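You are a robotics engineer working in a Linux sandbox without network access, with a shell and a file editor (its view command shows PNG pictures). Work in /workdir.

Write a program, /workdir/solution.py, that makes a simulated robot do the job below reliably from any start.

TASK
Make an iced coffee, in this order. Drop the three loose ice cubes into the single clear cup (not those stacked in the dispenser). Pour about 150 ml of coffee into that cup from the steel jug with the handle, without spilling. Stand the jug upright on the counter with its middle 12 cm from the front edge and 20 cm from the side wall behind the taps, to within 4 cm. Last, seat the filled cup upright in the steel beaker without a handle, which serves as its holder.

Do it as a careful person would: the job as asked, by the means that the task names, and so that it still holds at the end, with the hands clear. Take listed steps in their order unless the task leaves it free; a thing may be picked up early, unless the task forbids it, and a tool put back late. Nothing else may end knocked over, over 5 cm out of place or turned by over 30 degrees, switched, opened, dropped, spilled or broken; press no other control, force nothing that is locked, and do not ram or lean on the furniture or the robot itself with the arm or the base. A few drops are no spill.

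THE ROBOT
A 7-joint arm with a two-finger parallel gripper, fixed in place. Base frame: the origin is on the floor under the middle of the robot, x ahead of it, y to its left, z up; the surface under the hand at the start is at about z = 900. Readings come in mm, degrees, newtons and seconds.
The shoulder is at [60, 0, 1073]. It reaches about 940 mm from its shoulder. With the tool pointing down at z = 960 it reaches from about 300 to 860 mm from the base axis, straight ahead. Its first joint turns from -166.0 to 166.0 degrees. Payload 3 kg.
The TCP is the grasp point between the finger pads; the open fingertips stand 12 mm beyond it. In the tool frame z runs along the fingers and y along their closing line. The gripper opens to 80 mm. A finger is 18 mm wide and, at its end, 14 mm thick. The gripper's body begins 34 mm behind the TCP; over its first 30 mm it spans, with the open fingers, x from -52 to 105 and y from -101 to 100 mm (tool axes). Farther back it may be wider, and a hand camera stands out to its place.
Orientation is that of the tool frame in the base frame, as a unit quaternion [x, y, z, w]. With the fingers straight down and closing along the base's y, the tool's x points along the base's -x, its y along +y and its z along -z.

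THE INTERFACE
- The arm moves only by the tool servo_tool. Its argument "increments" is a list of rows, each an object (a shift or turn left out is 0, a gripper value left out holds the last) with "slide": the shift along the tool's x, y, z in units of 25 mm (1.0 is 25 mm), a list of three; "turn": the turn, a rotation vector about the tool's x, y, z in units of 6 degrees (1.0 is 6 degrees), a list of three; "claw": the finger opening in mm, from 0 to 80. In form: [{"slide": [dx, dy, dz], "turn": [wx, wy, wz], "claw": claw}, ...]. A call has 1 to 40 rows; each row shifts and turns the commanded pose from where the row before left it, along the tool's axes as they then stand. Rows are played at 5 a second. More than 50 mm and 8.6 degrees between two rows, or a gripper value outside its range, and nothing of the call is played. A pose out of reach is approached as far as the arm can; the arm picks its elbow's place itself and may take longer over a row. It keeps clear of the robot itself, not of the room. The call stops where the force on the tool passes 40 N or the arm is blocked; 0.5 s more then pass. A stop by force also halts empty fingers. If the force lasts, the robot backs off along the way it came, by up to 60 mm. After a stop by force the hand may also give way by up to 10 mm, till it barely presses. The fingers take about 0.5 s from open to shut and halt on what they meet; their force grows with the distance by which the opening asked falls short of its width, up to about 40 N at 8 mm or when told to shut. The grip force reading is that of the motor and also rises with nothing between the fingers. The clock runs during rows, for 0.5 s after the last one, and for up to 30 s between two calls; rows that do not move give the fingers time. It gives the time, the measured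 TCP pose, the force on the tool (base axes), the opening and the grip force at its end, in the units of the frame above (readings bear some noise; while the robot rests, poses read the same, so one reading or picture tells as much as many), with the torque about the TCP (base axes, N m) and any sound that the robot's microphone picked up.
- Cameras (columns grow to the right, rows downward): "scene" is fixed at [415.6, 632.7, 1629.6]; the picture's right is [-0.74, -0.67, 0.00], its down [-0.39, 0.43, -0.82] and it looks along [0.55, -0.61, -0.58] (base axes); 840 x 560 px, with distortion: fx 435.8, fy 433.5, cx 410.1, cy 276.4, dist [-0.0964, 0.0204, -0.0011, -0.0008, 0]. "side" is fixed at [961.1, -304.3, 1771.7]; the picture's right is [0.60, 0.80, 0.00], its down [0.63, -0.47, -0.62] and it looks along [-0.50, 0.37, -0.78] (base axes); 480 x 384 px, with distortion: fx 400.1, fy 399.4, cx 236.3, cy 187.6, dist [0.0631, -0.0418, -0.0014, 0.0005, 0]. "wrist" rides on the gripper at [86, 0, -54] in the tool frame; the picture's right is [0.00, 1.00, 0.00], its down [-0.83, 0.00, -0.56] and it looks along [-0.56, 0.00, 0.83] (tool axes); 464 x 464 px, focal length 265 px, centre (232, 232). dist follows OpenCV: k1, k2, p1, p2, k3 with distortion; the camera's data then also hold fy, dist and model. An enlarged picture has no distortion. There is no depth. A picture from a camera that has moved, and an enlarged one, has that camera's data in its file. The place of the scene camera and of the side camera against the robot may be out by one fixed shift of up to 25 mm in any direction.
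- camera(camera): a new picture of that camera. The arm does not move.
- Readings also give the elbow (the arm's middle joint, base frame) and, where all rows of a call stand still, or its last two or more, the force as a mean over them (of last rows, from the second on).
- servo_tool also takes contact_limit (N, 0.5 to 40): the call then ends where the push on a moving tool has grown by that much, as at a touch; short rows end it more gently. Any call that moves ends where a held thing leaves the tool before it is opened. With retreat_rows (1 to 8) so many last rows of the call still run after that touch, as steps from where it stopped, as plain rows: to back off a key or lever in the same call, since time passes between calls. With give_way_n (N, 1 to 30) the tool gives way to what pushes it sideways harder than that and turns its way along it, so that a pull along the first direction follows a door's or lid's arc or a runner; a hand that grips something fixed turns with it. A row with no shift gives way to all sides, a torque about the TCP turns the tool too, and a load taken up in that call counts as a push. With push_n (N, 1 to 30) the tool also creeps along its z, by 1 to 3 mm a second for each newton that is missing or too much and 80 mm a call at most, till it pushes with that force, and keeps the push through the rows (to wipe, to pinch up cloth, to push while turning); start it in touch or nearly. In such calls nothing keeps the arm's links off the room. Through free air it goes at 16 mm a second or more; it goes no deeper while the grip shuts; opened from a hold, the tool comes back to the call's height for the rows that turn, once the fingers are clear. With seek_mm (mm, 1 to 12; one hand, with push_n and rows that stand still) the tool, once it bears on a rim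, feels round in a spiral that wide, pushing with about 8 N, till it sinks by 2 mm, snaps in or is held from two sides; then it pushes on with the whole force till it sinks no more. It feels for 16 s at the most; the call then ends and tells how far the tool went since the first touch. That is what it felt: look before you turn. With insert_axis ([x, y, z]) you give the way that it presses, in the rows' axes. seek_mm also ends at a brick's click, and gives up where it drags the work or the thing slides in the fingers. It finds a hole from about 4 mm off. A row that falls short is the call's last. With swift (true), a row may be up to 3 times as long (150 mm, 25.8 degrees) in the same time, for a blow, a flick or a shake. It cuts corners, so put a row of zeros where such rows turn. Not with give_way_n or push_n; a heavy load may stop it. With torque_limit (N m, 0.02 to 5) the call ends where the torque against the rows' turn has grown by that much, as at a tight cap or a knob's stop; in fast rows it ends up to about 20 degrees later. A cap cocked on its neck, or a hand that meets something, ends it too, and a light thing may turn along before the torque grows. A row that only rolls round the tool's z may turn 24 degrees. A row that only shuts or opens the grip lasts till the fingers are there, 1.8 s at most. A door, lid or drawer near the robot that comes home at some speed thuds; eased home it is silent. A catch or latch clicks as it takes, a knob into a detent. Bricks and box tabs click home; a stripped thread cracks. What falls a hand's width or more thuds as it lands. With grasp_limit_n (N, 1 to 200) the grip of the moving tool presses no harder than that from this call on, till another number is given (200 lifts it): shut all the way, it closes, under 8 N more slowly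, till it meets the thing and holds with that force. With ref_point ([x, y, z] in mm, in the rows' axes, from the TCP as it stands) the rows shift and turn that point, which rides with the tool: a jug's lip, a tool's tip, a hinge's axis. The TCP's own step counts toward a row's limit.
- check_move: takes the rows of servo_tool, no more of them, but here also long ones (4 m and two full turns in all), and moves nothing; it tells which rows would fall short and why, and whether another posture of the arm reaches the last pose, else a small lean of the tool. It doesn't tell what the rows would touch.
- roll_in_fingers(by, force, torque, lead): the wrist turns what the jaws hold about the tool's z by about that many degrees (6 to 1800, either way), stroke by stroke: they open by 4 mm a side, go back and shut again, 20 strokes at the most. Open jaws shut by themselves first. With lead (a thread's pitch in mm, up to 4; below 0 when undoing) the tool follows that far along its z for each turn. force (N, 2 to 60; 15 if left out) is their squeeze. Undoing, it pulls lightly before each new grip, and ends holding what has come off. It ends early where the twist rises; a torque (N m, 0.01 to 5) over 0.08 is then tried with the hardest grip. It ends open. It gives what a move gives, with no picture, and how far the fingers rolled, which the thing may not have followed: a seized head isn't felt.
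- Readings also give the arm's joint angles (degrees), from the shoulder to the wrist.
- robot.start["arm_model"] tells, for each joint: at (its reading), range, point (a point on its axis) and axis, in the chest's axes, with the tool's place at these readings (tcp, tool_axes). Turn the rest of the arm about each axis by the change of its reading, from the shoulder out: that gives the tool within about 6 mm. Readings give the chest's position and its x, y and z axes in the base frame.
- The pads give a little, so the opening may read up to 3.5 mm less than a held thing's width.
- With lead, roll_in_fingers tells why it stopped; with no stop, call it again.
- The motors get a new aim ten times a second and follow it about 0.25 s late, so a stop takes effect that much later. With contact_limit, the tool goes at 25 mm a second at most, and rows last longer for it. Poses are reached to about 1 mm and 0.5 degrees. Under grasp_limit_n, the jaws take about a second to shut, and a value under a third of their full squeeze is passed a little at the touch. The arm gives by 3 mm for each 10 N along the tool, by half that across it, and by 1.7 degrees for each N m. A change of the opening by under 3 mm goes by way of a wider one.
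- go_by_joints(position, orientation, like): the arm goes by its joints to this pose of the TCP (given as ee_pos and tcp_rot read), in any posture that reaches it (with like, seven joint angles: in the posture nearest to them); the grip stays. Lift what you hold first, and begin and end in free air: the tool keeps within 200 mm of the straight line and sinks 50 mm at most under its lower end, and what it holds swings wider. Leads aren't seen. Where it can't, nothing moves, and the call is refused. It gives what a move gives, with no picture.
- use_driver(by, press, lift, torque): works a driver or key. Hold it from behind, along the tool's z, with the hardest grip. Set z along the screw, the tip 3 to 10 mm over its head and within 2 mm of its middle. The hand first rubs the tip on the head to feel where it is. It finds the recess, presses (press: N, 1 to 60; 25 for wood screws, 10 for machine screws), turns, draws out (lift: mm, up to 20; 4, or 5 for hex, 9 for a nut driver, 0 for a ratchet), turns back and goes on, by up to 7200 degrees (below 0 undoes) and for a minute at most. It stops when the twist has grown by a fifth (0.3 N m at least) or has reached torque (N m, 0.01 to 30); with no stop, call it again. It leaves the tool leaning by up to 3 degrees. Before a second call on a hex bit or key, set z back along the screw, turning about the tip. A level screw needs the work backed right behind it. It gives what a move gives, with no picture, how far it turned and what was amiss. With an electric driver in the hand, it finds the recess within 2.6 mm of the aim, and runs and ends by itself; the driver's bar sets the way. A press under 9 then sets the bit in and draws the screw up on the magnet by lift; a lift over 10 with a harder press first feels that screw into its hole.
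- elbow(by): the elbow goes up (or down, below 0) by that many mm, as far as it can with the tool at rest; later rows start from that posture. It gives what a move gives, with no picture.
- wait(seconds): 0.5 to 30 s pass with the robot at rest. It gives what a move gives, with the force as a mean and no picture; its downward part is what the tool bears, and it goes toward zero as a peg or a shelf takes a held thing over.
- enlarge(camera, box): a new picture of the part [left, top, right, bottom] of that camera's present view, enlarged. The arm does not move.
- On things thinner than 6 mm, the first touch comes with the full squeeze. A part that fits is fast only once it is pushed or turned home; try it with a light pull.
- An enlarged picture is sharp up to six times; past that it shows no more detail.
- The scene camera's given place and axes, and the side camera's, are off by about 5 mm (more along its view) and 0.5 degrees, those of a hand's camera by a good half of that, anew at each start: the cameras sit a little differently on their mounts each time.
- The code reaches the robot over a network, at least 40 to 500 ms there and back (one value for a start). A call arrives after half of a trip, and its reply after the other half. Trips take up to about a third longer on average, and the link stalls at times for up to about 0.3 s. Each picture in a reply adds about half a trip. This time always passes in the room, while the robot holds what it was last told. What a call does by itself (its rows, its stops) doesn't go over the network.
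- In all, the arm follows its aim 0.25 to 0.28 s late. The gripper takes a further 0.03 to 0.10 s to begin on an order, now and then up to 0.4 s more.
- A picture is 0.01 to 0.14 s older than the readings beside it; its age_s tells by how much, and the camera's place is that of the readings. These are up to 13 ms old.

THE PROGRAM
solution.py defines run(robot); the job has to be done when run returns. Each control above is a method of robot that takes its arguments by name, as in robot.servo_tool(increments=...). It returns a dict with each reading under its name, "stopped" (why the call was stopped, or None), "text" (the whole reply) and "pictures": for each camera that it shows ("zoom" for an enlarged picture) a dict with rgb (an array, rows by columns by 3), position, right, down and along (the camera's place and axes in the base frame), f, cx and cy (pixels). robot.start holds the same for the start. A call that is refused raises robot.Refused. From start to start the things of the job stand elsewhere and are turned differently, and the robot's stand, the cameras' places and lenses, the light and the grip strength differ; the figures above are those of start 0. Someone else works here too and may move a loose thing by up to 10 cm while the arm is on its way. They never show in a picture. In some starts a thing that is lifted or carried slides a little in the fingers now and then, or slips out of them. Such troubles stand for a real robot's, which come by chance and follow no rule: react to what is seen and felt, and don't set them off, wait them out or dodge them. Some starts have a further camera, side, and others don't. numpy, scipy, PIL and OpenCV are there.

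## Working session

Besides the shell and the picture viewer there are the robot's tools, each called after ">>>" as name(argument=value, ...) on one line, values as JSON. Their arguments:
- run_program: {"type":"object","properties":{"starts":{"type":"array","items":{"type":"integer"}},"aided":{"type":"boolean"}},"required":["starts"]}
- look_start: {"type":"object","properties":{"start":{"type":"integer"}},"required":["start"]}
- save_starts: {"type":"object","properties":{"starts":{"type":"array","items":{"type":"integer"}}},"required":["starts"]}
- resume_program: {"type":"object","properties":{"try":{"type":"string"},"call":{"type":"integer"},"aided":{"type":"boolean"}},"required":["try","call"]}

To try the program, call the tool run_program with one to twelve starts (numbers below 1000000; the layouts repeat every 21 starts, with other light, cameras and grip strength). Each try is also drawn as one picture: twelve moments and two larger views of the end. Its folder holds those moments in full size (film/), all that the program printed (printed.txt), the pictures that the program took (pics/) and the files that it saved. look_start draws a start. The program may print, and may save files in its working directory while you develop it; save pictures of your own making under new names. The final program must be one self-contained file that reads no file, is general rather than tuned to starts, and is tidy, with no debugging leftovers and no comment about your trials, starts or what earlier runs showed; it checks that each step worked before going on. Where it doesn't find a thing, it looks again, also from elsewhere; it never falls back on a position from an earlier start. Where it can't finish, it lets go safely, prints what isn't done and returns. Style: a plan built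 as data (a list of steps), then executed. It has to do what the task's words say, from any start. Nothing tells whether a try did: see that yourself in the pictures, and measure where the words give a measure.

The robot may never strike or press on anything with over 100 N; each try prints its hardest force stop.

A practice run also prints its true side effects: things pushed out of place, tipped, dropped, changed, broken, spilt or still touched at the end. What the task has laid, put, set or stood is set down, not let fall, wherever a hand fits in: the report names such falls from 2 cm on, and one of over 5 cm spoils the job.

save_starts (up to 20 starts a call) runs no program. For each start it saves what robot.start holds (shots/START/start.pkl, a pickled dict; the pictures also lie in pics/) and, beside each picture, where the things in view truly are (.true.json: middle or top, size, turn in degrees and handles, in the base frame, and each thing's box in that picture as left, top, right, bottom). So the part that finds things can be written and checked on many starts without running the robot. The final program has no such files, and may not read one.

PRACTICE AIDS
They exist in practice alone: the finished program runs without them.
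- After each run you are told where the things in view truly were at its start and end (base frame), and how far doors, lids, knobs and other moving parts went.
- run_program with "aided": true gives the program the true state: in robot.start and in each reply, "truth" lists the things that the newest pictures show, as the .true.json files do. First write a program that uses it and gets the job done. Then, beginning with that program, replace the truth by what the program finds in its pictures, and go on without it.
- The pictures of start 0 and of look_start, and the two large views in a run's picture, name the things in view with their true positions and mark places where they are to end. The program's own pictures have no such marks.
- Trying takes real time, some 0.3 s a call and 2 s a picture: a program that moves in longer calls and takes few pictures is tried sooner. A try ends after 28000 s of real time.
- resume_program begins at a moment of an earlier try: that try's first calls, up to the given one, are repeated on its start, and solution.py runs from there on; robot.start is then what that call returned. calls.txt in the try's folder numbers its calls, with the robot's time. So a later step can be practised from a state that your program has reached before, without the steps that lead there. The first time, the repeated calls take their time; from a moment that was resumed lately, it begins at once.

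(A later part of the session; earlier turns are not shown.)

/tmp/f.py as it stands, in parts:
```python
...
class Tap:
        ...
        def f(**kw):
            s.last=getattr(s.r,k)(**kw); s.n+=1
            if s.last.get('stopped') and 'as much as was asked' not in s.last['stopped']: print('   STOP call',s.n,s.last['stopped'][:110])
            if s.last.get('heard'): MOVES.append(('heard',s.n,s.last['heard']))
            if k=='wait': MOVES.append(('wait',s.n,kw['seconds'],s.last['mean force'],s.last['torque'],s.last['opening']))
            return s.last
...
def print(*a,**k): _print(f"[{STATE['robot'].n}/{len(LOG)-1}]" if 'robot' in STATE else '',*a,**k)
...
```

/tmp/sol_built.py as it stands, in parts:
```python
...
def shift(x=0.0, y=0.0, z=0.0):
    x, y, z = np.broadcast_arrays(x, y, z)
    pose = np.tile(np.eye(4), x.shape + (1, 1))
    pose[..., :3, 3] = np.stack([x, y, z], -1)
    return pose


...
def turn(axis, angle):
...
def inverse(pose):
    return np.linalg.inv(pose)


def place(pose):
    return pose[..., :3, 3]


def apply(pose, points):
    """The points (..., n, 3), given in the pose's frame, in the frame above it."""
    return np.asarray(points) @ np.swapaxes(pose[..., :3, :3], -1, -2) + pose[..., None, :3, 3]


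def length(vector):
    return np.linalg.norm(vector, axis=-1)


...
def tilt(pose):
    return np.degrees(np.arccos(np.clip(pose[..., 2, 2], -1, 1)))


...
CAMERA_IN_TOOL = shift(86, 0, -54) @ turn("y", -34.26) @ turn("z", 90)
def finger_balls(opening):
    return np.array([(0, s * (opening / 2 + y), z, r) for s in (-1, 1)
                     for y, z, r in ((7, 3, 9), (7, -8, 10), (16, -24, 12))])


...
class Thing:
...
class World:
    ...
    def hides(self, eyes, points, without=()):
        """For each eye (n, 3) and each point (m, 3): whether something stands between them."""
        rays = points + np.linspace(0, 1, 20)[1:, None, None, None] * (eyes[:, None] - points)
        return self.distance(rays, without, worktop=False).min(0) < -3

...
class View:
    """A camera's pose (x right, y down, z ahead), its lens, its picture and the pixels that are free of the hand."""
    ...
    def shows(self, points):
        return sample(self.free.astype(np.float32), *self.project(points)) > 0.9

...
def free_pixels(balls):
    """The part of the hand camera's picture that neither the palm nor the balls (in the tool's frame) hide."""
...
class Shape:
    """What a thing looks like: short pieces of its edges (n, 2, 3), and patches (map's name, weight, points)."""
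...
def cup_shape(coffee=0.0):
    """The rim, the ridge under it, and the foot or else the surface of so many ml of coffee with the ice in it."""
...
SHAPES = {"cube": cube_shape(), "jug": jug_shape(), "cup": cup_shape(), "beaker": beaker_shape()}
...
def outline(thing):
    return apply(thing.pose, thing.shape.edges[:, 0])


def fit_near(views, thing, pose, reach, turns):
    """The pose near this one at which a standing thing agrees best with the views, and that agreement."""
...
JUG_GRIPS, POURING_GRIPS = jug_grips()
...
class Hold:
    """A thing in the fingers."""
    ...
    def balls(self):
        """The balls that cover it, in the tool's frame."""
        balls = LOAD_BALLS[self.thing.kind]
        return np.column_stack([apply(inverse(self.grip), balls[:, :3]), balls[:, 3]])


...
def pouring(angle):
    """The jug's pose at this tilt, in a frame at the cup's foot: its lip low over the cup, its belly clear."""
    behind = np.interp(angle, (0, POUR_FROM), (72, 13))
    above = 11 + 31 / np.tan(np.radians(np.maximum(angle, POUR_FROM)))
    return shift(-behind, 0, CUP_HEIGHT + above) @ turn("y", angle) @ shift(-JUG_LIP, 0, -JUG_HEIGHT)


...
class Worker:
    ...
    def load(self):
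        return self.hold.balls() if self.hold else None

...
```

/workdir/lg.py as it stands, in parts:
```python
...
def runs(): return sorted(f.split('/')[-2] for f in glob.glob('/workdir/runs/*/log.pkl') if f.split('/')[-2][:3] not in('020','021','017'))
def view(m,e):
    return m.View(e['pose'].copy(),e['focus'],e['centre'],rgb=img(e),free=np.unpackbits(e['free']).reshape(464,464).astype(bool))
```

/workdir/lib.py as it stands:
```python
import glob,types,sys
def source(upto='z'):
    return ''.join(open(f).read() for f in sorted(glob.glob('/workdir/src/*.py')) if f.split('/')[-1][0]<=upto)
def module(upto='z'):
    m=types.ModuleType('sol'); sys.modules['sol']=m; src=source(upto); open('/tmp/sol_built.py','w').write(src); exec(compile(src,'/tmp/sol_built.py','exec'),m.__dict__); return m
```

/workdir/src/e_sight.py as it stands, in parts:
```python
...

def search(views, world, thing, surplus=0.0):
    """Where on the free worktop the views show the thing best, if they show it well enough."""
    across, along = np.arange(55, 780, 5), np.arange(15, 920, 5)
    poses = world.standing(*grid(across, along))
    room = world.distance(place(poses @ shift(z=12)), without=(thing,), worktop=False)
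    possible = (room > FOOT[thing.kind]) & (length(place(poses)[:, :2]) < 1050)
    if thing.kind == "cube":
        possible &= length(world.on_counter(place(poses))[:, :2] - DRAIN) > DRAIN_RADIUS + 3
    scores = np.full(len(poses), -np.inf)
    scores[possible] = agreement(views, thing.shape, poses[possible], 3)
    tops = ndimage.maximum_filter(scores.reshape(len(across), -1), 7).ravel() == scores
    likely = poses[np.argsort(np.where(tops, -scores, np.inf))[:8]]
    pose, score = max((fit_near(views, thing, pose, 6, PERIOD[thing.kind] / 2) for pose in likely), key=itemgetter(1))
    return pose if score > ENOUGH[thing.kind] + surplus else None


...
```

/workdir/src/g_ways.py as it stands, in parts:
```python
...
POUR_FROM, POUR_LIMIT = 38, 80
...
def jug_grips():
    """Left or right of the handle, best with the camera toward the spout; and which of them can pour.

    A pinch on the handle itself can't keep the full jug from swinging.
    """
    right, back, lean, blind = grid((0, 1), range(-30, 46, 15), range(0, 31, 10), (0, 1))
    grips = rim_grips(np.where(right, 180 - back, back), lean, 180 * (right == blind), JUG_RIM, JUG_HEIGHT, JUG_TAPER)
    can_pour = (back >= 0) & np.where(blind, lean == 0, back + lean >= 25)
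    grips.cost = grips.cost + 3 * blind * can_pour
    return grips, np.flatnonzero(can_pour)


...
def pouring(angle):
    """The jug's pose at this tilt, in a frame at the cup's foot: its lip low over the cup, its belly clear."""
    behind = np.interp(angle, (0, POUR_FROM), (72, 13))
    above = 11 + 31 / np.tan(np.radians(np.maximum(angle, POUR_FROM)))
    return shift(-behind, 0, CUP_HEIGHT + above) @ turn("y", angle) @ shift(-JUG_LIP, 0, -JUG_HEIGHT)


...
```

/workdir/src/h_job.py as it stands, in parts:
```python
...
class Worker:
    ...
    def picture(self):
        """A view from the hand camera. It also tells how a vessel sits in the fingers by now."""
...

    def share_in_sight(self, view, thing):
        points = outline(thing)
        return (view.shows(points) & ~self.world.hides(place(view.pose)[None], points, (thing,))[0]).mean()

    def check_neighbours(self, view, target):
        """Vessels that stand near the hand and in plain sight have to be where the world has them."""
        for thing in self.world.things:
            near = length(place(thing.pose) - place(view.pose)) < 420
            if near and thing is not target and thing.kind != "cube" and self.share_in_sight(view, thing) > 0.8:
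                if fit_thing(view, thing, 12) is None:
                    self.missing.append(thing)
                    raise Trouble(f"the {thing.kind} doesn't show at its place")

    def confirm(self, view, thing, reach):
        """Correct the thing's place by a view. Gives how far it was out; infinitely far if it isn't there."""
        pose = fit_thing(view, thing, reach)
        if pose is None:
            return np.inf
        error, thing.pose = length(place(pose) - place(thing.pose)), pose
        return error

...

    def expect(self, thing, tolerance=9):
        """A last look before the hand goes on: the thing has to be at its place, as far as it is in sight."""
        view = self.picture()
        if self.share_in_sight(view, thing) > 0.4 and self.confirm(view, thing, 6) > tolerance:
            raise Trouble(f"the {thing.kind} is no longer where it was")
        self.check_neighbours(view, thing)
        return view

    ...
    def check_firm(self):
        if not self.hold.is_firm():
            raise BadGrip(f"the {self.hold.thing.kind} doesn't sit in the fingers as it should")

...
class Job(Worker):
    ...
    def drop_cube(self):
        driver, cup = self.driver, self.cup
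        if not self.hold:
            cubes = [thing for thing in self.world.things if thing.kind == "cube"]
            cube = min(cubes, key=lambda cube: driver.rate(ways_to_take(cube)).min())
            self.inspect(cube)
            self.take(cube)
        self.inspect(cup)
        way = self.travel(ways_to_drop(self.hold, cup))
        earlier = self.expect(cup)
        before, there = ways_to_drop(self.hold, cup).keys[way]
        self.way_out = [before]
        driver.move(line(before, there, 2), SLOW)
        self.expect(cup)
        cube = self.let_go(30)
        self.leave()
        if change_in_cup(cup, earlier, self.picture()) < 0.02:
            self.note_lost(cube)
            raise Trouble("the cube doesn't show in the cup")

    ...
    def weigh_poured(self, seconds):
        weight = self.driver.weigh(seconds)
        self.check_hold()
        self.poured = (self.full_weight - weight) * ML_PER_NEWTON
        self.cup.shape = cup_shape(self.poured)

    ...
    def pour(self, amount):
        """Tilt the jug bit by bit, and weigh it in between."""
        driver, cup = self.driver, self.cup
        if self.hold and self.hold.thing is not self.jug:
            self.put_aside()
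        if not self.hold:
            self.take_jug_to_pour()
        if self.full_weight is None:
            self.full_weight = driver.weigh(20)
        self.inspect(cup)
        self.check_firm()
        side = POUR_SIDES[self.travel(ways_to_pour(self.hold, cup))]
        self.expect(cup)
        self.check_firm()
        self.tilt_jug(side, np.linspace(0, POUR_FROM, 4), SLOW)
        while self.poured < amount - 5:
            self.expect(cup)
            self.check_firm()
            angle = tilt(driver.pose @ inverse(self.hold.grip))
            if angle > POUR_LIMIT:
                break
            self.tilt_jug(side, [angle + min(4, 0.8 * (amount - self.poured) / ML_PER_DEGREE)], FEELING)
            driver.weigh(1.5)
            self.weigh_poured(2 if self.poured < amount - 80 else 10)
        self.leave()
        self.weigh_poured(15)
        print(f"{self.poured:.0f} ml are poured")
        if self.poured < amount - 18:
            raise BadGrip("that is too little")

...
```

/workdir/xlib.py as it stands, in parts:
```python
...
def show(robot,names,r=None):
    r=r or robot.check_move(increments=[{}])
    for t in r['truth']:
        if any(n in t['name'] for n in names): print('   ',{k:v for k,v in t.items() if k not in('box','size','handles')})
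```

View /workdir/v/s.png

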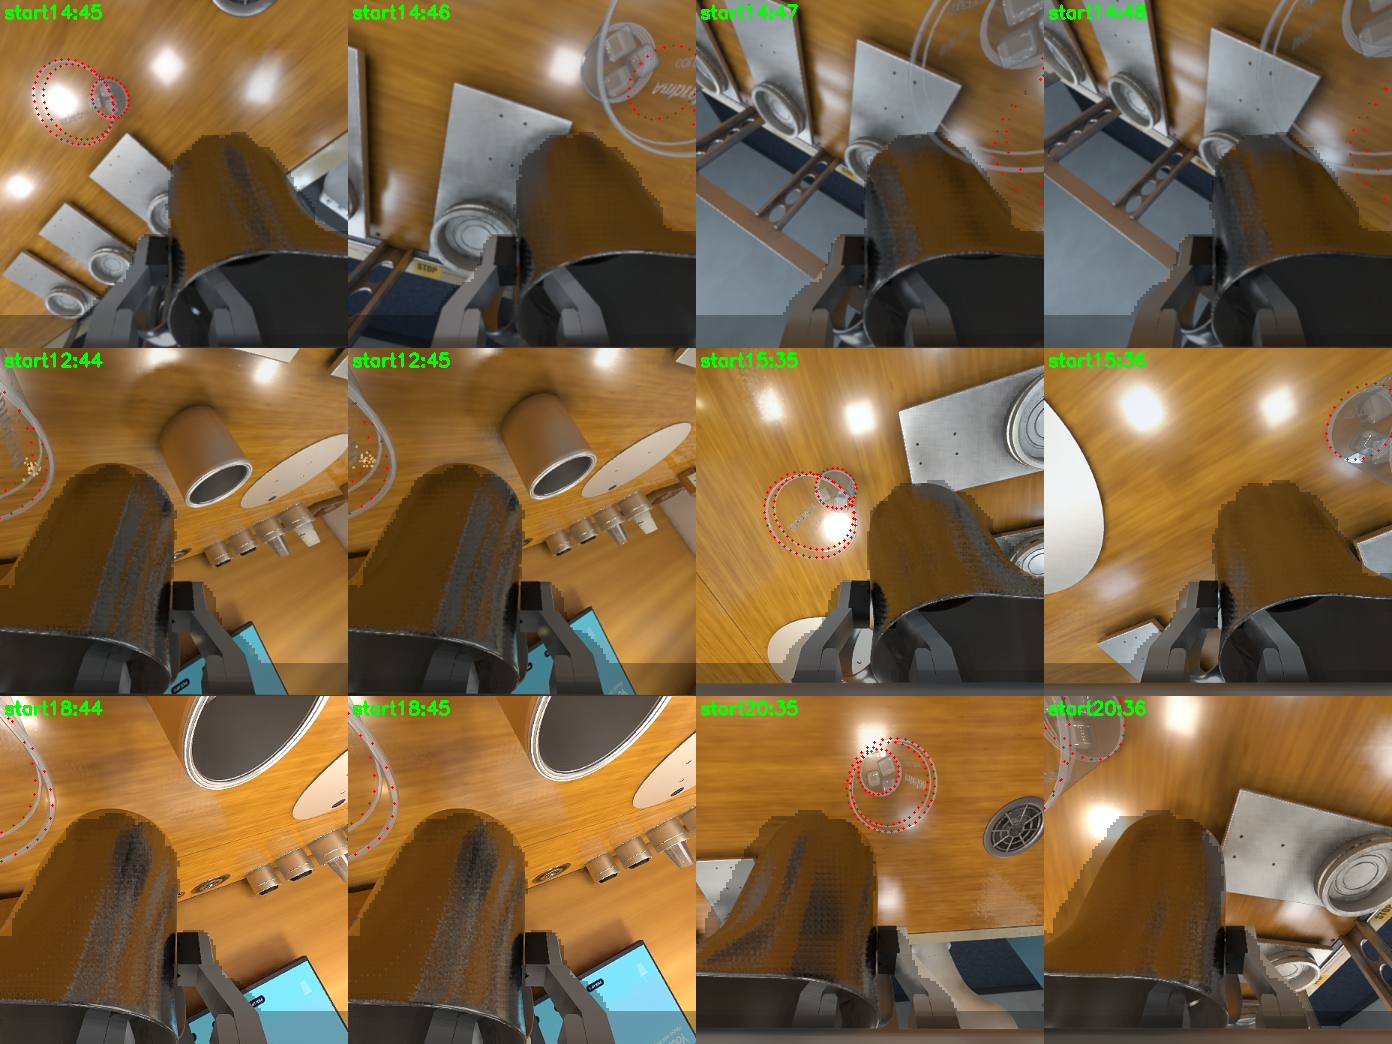

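```bash
cd /workdir && cat > p12.py <<'E'
from ds import *
import sys
# share of the cup in sight for every pouring grip
cup=Thing('cup',SHAPES['cup'],np.eye(4)); P=outline(cup)
for k in POURING_GRIPS:
    h=Hold(Thing('jug',SHAPES['jug']),JUG_GRIPS.poses[k]); free=free_pixels(np.concatenate([finger_balls(4),h.balls()]))
    if place(h.grip)[1]>0: print(k,place(h.grip@CAMERA_IN_TOOL).round(),JUG_GRIPS.cost[k].round(1),[int(View(pouring(a)@h.grip@CAMERA_IN_TOOL,free=free).shows(P).sum()) for a in (0,10,19,28,38,46,54,62,70)],len(P))
R=[]
for d in [r for r in lg.runs() if r[:3] in('027','028','029')]:
    L=lg.load(d); row=[]
    for i,e in enumerate(L['log']):
        if e['who'][:2]!=['expect','pour']: continue
        v=lg.view(m,e); v.pose=v.pose@e['mount']; p=[p for k,p in e['things'] if k=='cup'][0]; sh=cup_shape(e['poured'])
        def sc(p):
            vis=v.shows(apply(p,sh.edges[:,0]))
            if vis.sum()<10: return np.nan,vis.sum()
            return fit_near([v],Thing('cup',Shape(sh.edges[vis])),p,6,0)[1],vis.sum()
        s,n=sc(p); f=[sc(p@turn('z',a)@shift(r))[0] for a in range(0,360,45) for r in (22,50)]
        R.append((n,s,np.nanmax(f+[-1]),tilt(e['tool']@inverse(e['grip'])),np.nanmean(np.array(f+[0])>.35))); row.append(f"{n}:{s:.2f}/{R[-1][2]:.2f}")
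    print(d,*row[:9],flush=True)
E
python3 p12.py 2>&1 | grep -v Warn
```

```text
17 [-86.  32. 137.] 3.0 [3, 4, 3, 3, 1, 1, 0, 0, 0] 104
22 [ 47.  28. 185.] 3.5 [84, 81, 81, 82, 82, 63, 54, 44, 40] 104
25 [-91.   8. 137.] 3.0 [0, 0, 0, 0, 0, 0, 0, 0, 0] 104
26 [ 65.  49. 153.] 0.4 [41, 39, 36, 34, 34, 26, 24, 25, 25] 104
28 [ 53.  44. 169.] 1.8 [55, 56, 52, 49, 49, 39, 29, 28, 29] 104
30 [ 39.  39. 185.] 3.5 [75, 65, 67, 68, 69, 55, 47, 40, 34] 104
32 [ 59.  71. 137.] 0.0 [19, 20, 19, 20, 22, 18, 14, 8, 6] 104
33 [-90. -15. 137.] 3.0 [0, 0, 0, 0, 0, 0, 0, 0, 0] 104
34 [ 50.  64. 153.] 0.4 [43, 33, 31, 31, 32, 24, 22, 18, 16] 104
36 [ 39.  56. 169.] 1.8 [51, 52, 51, 45, 43, 36, 26, 25, 24] 104
38 [ 27.  48. 185.] 3.5 [66, 61, 64, 64, 63, 48, 41, 35, 29] 104
40 [ 38.  83. 137.] 0.0 [13, 9, 4, 4, 13, 6, 1, 0, 0] 104
41 [-83. -38. 137.] 3.0 [0, 0, 0, 0, 1, 0, 0, 0, 0] 104
42 [ 32.  75. 153.] 0.4 [21, 21, 24, 23, 20, 15, 7, 5, 4] 104
44 [ 23.  65. 169.] 1.8 [46, 40, 38, 37, 36, 23, 21, 17, 13] 104
46 [ 14.  53. 185.] 3.5 [58, 56, 52, 48, 44, 36, 25, 25, 23] 104
027_start1 26:0.69/0.38 28:0.62/0.48 22:0.62/0.46 20:0.60/0.46 17:0.58/0.54 16:0.61/0.50 12:0.60/0.43 10:0.73/0.59 8:nan/0.58
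027_start2 42:0.58/0.34 32:0.79/0.57 28:0.83/0.60 24:0.81/0.54 24:0.79/0.53 22:0.77/0.50 21:0.74/0.48 20:0.74/0.49 17:0.73/0.67
027_start5 25:0.71/0.31 20:0.87/0.62 19:0.88/0.61 15:0.90/0.57 15:0.88/0.85 11:0.88/0.87 7:nan/0.81 7:nan/0.78 6:nan/0.48
027_start9 36:0.61/0.51 24:0.82/0.54 21:0.87/0.56 18:0.86/0.58 16:0.85/0.79 15:0.83/0.84 13:0.80/0.84 8:nan/0.78 7:nan/0.48
028_start10 37:0.66/0.45 31:0.79/0.54 26:0.75/0.50 22:0.73/0.44 22:0.76/0.51 20:0.80/0.51 18:0.84/0.58 16:0.86/0.56 16:0.84/0.48
028_start11 22:0.68/0.29 22:0.66/0.53 21:0.66/0.55 19:0.71/0.58 17:0.70/0.44 14:0.69/0.47 15:0.66/0.47 10:0.62/0.40 13:0.66/0.49
028_start13 82:0.75/0.32 77:0.77/0.42 66:0.73/0.38 60:0.68/0.40 56:0.66/0.38 51:0.58/0.37 51:0.53/0.33 51:0.52/0.32 49:0.67/0.32
028_start4 81:0.64/0.27 77:0.81/0.47 67:0.81/0.45 60:0.81/0.42 56:0.81/0.45 52:0.82/0.46 51:0.75/0.44 50:0.80/0.48 51:0.80/0.46
028_start6 44:0.62/0.42 33:0.78/0.53 27:0.77/0.52 25:0.78/0.52 24:0.81/0.56 23:0.81/0.50 23:0.75/0.51 19:0.67/0.64 19:0.58/0.74
028_start8 29:0.67/0.40 25:0.66/0.47 24:0.61/0.72 21:0.58/0.58 20:0.51/0.44 18:0.47/0.57 18:0.51/0.54 17:0.46/0.48 15:0.32/0.52
029_start12 12:0.67/0.28 19:0.80/0.53 17:0.84/0.64 13:0.87/0.62 11:0.88/0.60 7:nan/0.58 6:nan/0.49 5:nan/0.35 5:nan/0.26
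029_start15 21:0.60/0.29 26:0.85/0.61 20:0.88/0.60 17:0.88/0.57 14:0.87/0.77 14:0.85/0.80 8:nan/0.61 8:nan/0.53 6:nan/0.38
029_start16 54:0.56/0.23 48:0.79/0.44 43:0.78/0.46 40:0.73/0.49 35:0.69/0.49 31:0.68/0.43 29:0.69/0.46 29:0.71/0.50 27:0.82/0.48
029_start17 21:0.67/0.39 22:0.83/0.55 21:0.83/0.62 19:0.84/0.64 16:0.82/0.81 15:0.81/0.77 13:0.79/0.74 11:0.80/0.64 7:nan/0.41
029_start18 11:0.72/0.34 20:0.79/0.58 17:0.82/0.58 15:0.80/0.60 11:0.85/0.56 9:nan/0.51 6:nan/0.28 6:nan/0.30 5:nan/0.37
029_start19 54:0.60/0.24 52:0.76/0.39 43:0.75/0.43 39:0.74/0.44 36:0.70/0.46 32:0.73/0.54 31:0.79/0.51 28:0.76/0.55 28:0.72/0.55
029_start20 26:0.62/0.41 22:0.77/0.55 22:0.76/0.58 19:0.81/0.56 19:0.79/0.73 18:0.74/0.71 15:0.75/0.46 14:0.73/0.45 8:nan/0.37
```

```bash
cd /workdir && cat > p13.py <<'E'
from ds import *
import sys,collections
rng=np.random.default_rng(0); T=collections.defaultdict(list); F=collections.defaultdict(list)
def sc(v,sh,p,kind):
    vis=v.shows(apply(p,sh.edges[:,0]))
    if vis.sum()<10 or vis.mean()>.4 and p is not None and False: return None
    th=Thing(kind,Shape(sh.edges[vis])); return [fit_near([v],th,p,r,0)[1] for r in (6,42)]+[vis.sum()]
for d in [r for r in lg.runs() if r[:3] in sys.argv[1:]]:
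    L=lg.load(d)
    for i,e in enumerate(L['log']):
        if e['who'][0]!='expect' or any(f[4]=='confirm' for f in e.get('fits',[])): continue
        v=lg.view(m,e); v.pose=v.pose@e['mount']
        kind={'pour':'cup','drop_cube':'cup','seat_cup':'beaker'}.get(e['who'][1])
        if not kind: kind=min(e['things'],key=lambda t:length(place(t[1])-place(e['tool']))[()])[0] if 0 else min(e['things'],key=lambda t:length((place(t[1])-place(e['tool']))[:2]))[0]
        p=min([p for k,p in e['things'] if k==kind],key=lambda p:length(place(p)-place(e['tool']))); sh=cup_shape(e['poured']) if kind=='cup' else SHAPES[kind]
        a=tilt(e['tool']@inverse(e['grip'])) if e['held']=='jug' else 0
        key=(e['who'][1],kind,0 if a<10 else 38 if a<40 else 50)
        s=sc(v,sh,p,kind); T[key].append((s or [np.nan]*3)+[d[1:3]+'_'+d[9:]+':'+str(i)])
        if s and key[2]<50:
            for _ in range(8):
                s=sc(v,sh,p@turn('z',(b:=rng.uniform(0,360)))@shift(rng.uniform(20,70))@turn('z',-b),kind)
                if s: F[key].append(s)
for key in T:
    t=np.array([x[:3] for x in T[key]],float); ok=~np.isnan(t[:,0]); f=np.array(F[key]).reshape(-1,3)
    print(key,len(t),'checked',ok.sum(),'low',[(x[3],round(x[0],2),round(x[1],2),int(x[2])) for x in T[key] if x[0]<max(.5,x[1]-.05)],'misses',[(th,int((f[:,0]>np.maximum(th,f[:,1]-.08)).sum()),int((f[:,0]>th).sum())) for th in (.4,.45,.5)],'of',len(f))
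E
OMP_NUM_THREADS=1 python3 p13.py 027 028 & OMP_NUM_THREADS=1 python3 p13.py 029; wait
```

```text
('take', 'jug', 0) 8 checked 6 low [] misses [(0.4, 0, 2), (0.45, 0, 2), (0.5, 0, 2)] of 23
('pour', 'cup', 0) 5 checked 5 low [] misses [(0.4, 0, 0), (0.45, 0, 0), (0.5, 0, 0)] of 25
('pour', 'cup', 38) 5 checked 5 low [] misses [(0.4, 0, 6), (0.45, 0, 5), (0.5, 0, 4)] of 19
('pour', 'cup', 50) 61 checked 42 low [] misses [(0.4, 0, 0), (0.45, 0, 0), (0.5, 0, 0)] of 0
('take', 'cup', 0) 1 checked 1 low [] misses [(0.4, 0, 0), (0.45, 0, 0), (0.5, 0, 0)] of 8
('take', 'jug', 0) 10 checked 7 low [('27_2:34', np.float64(0.77), np.float64(0.88), 13)] misses [(0.4, 0, 3), (0.45, 0, 2), (0.5, 0, 1)] of 27
('pour', 'cup', 0) 6 checked 6 low [] misses [(0.4, 0, 2), (0.45, 0, 1), (0.5, 0, 1)] of 36
('pour', 'cup', 38) 8 checked 8 low [] misses [(0.4, 0, 2), (0.45, 0, 1), (0.5, 0, 1)] of 42
('pour', 'cup', 50) 67 checked 58 low [('28_11:41', np.float64(0.66), np.float64(0.75), 13), ('28_11:42', np.float64(0.51), np.float64(0.76), 11), ('28_6:41', np.float64(0.58), np.float64(0.71), 19), ('28_6:42', np.float64(0.57), np.float64(0.69), 18), ('28_6:43', np.float64(0.49), np.float64(0.59), 19), ('28_6:44', np.float64(0.45), np.float64(0.55), 19), ('28_8:41', np.float64(0.47), np.float64(0.57), 18), ('28_8:43', np.float64(0.46), np.float64(0.66), 17), ('28_8:44', np.float64(0.32), np.float64(0.53), 15), ('28_8:45', np.float64(0.43), np.float64(0.43), 14), ('28_8:46', np.float64(0.33), np.float64(0.43), 13)] misses [(0.4, 0, 0), (0.45, 0, 0), (0.5, 0, 0)] of 0
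('seat_cup', 'beaker', 0) 1 checked 1 low [] misses [(0.4, 0, 0), (0.45, 0, 0), (0.5, 0, 0)] of 6
```

```bash
cd /workdir && python3 - <<'E'
p='src/e_sight.py'; s=open(p).read()
s=s.replace('''def search(views''','''def part_shows(view, thing, part):
    """Whether these few of the thing's edges show at their known place, and no better at another."""
    thing = replace(thing, shape=Shape(thing.shape.edges[part]))
    here, around = [fit_near([view], thing, thing.pose, reach, 0)[1] for reach in (6, 42)]
    return here > np.clip(around - 0.08, 0.4, 0.7)


def search(views''')
open(p,'w').write(s)

p='src/h_job.py'; s=open(p).read()
s=s.replace('''    def share_in_sight(self, view, thing):
        points = outline(thing)
        return (view.shows(points) & ~self.world.hides(place(view.pose)[None], points, (thing,))[0]).mean()
''','''    def in_sight(self, view, thing):
        """Which pieces of the thing's edges the view should show."""
        points = outline(thing)
        return view.shows(points) & ~self.world.hides(place(view.pose)[None], points, (thing,))[0]
''')
s=s.replace("self.share_in_sight(view, thing) > 0.8","self.in_sight(view, thing).mean() > 0.8")
s=s.replace('''    def expect(self, thing, tolerance=9):
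        """A last look before the hand goes on: the thing has to be at its place, as far as it is in sight."""
        view = self.picture()
        if self.share_in_sight(view, thing) > 0.4 and self.confirm(view, thing, 6) > tolerance:
            raise''','''    def expect(self, thing, tolerance=9, least=10):
        """A last look before the hand goes on: the thing has to be at its place, if so many pieces are in sight."""
        view = self.picture()
        part = self.in_sight(view, thing)
        if part.mean() > 0.55:
            moved = self.confirm(view, thing, 6) > tolerance
        else:
            moved = part.sum() >= least and not part_shows(view, thing, part)
        if moved:
            raise''')
s=s.replace('''        while self.poured < amount - 5:
            self.expect(cup)
            self.check_firm()
''','''        self.expect(cup)
        while self.poured < amount - 5:
            self.check_firm()
''')
s=s.replace('''            self.weigh_poured(2 if self.poured < amount - 80 else 10)
''','''            self.weigh_poured(2 if self.poured < amount - 80 else 10)
            self.expect(cup, least=24)
''')
open(p,'w').write(s)

p='src/g_ways.py'; s=open(p).read()
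s=s.replace('''    behind = np.interp(angle, (0, POUR_FROM), (72, 13))
    above = 11 + 31 / np.tan(np.radians(np.maximum(angle, POUR_FROM)))
''','''    behind = np.interp(angle, (0, POUR_FROM), (40, 13))
    above = 11 + 31 / np.tan(np.radians(np.maximum(angle, 14.5)))
''')
s=s.replace("grips.cost = grips.cost + 3 * blind * can_pour","grips.cost = grips.cost + can_pour * (3 * blind + 1.2 * (lean == 0))")
open(p,'w').write(s)
E
echo "def part_shows(view,thing,part): return fit_thing(view,thing,6) is not None" >> dev/truth_eyes.py
python3 d1.py 030_start7 57 61 | cut -c1-170
sed -i 's/^R=\[\]/sys.exit()/' p12.py; python3 p12.py
(OMP_NUM_THREADS=1 python3 fake.py 0 1 2 3 4 5 6 7 8 9 10 > f1.txt 2>&1 &  OMP_NUM_THREADS=1 python3 fake.py 11 12 13 14 15 16 17 18 19 20 > f2.txt 2>&1; wait); cat f1.txt f2.txt
```

```text
57 139 expect/take  | 
58 142 take/take_jug_to_pour HOLD jug seen1 depth25 sw0 op4.4 ml0 err[-2  0  0] tilt1/1 | 
59 145 look_at/inspect HOLD jug seen1 depth9 sw1 op4.4 ml0 err[-1  0 -2] tilt1/1 | cup* s0.61 d1 e0.8
60 147 set_down_at/put_aside HOLD jug seen1 depth9 sw1 op4.4 ml0 err[-1  0 -2] tilt0/1 | 
61 153 look_at/inspect  | jug* s0.94 d2 e1.6/-1 | cup s0.59 d2 e1.5
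17 [-86.  32. 137.] 4.2 [0, 1, 0, 1, 1, 1, 0, 0, 0] 104
22 [ 47.  28. 185.] 3.5 [97, 104, 104, 94, 82, 63, 54, 44, 40] 104
25 [-91.   8. 137.] 4.2 [0, 0, 0, 0, 0, 0, 0, 0, 0] 104
26 [ 65.  49. 153.] 0.4 [102, 81, 52, 41, 34, 26, 24, 25, 25] 104
28 [ 53.  44. 169.] 1.8 [100, 104, 81, 59, 49, 39, 29, 28, 29] 104
30 [ 39.  39. 185.] 3.5 [96, 104, 104, 84, 69, 55, 47, 40, 34] 104
32 [ 59.  71. 137.] 1.2 [69, 51, 35, 26, 22, 18, 14, 8, 6] 104
33 [-90. -15. 137.] 4.2 [0, 0, 0, 0, 0, 0, 0, 0, 0] 104
34 [ 50.  64. 153.] 0.4 [98, 74, 54, 39, 32, 24, 22, 18, 16] 104
36 [ 39.  56. 169.] 1.8 [96, 101, 75, 60, 43, 36, 26, 25, 24] 104
38 [ 27.  48. 185.] 3.5 [91, 104, 91, 75, 63, 48, 41, 35, 29] 104
40 [ 38.  83. 137.] 1.2 [71, 63, 38, 21, 13, 6, 1, 0, 0] 104
41 [-83. -38. 137.] 4.2 [5, 11, 6, 2, 1, 0, 0, 0, 0] 104
42 [ 32.  75. 153.] 0.4 [79, 74, 52, 34, 20, 15, 7, 5, 4] 104
44 [ 23.  65. 169.] 1.8 [91, 85, 67, 46, 36, 23, 21, 17, 13] 104
46 [ 14.  53. 185.] 3.5 [80, 100, 75, 58, 44, 36, 25, 25, 23] 104
0 t 357 [168/58] cpu 15 pictures 59 rooms [ 38.2  23.   -0.4 -60.8] cub0 cub20 cub10 jug11 cup14 []
1 t 386 [187/65] cpu 18 pictures 66 rooms [ 50.7  33.   -0.7 -56. ] cub0 cub0 cub20 cup14 jug11 cup14 []
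2 t 393 [187/65] cpu 17 pictures 66 rooms [ 22.2  27.5  -0.  -31.9] cub0 cub0 cub22 cup14 jug11 cup45 []
3 t 366 [168/58] cpu 15 pictures 59 rooms [ 23.    8.   -0.2 -36.4] cub0 cub0 cub20 jug5 cup25 []
4 t 340 [166/58] cpu 16 pictures 59 rooms [ 49.6  23.   -0.3 -41.5] cub0 cub20 cub10 jug30 cup14 []
5 t 356 [168/58] cpu 17 pictures 59 rooms [ 34.3  18.5  -0.4 -56.3] cub20 cub10 cub22 jug11 cup36 []
6 t 346 [167/58] cpu 14 pictures 59 rooms [ 47.2  18.8  -0.3 -76. ] cub0 cub0 cub10 jug11 cup14 []
7 t 391 [186/65] cpu 16 pictures 66 rooms [ 32.4  19.6  -0.2 -61.4] cub0 cub0 cub20 cup14 jug11 cup14 []
8 t 330 [166/58] cpu 14 pictures 59 rooms [ 41.   23.   -0.3 -31.7] cub0 cub22 cub20 jug11 cup14 []
9 t 350 [167/58] cpu 14 pictures 59 rooms [ 32.   11.2  -0.1 -50.3] cub0 cub20 cub22 jug5 cup7 []
10 t 342 [167/58] cpu 15 pictures 59 rooms [ 50.7  21.2  -0.2 -32.6] cub0 cub20 cub20 jug11 cup14 []
11 t 188 [110/38] cpu 31 pictures 39 rooms [ 58.4  23.   -0.1 -37.2] cub0 cub0 cub20 ['[82/31] pour the coffee: no clear way leads there', '[86/32] pour the coffee: no clear way leads there', '[90/33] pour the coffee: no clear way leads there']
12 t 383 [187/65] cpu 19 pictures 66 rooms [ 30.   18.6  -0.2 -64.8] cub0 cub0 cub0 cup14 jug5 cup14 []
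13 t 348 [168/58] cpu 15 pictures 59 rooms [ 34.3  14.   -0.9 -62.6] cub0 cub0 cub22 jug11 cup25 []
14 t 353 [167/58] cpu 16 pictures 59 rooms [ 48.7  23.   -0.4 -73. ] cub0 cub20 cub20 jug11 cup14 []
15 t 354 [167/58] cpu 15 pictures 59 rooms [ 47.   23.   -0.2 -40. ] cub0 cub20 cub20 jug11 cup14 []
16 t 400 [191/65] cpu 21 pictures 66 rooms [ 18.4  30.7  -0.1 -57.4] cub0 cub0 cub0 jug21 cup25 cup25 ['[160/55] seat the cup in the beaker: no clear way leads there']
17 t 391 [188/65] cpu 16 pictures 66 rooms [ 27.6  14.9  -0.1 -36. ] cub20 cub20 cub20 cup25 jug11 cup7 []
18 t 392 [188/65] cpu 17 pictures 66 rooms [ 42.8  23.   -0.1 -52.6] cub0 cub0 cub20 cup7 jug5 cup7 []
19 t 366 [168/58] cpu 16 pictures 59 rooms [ 33.1  12.   -1.  -77.4] cub0 cub0 cub22 jug21 cup25 []
20 t 394 [187/65] cpu 25 pictures 66 rooms [ 24.1  13.3  -0.3 -41.1] cub0 cub0 cub10 jug11 jug21 cup25 []
```

```bash
cd /workdir; ls; wc -l src/*.py; cat build.py
```

```text
__pycache__
a1.py
a2.py
a3.py
a4.py
a5.py
b1.py
b2.py
b3.py
b4.py
b5.py
b6.py
build.py
c1.py
c2.py
c3.py
c4.py
c5.py
c6.py
d1.py
d2.py
d3.py
dev
ds.py
e1.py
e2.py
ev.py
f1.txt
f2.txt
fake.py
geo.py
kin0.py
lay.py
lg.py
lib.py
log.pkl
mont.py
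mounts.pkl
nulllog.pkl
p1.py
p10.py
p11.py
p12.py
p13.py
p2.py
p3.py
p4.py
p5.py
p6.py
p7.py
p8.py
p9.py
pics
runs
shots
solution.py
src
src_v1
start0
t1.py
t10.py
t11.py
t12.py
t2.py
t3.py
t4.py
t5.py
t6.py
t7.py
t8.py
t9.py
tab.py
v
xlib.py
  117 src/a_geometry.py
  104 src/b_arm.py
  141 src/c_world.py
   96 src/d_view.py
  246 src/e_sight.py
  184 src/f_motion.py
  154 src/g_ways.py
  467 src/h_job.py
 1509 total
import sys,lib
s=lib.source()+''.join(open(f'dev/{n}.py').read() for n in sys.argv[1:])
open('solution.py','w').write(s); print(len(s.splitlines()),'lines')
```

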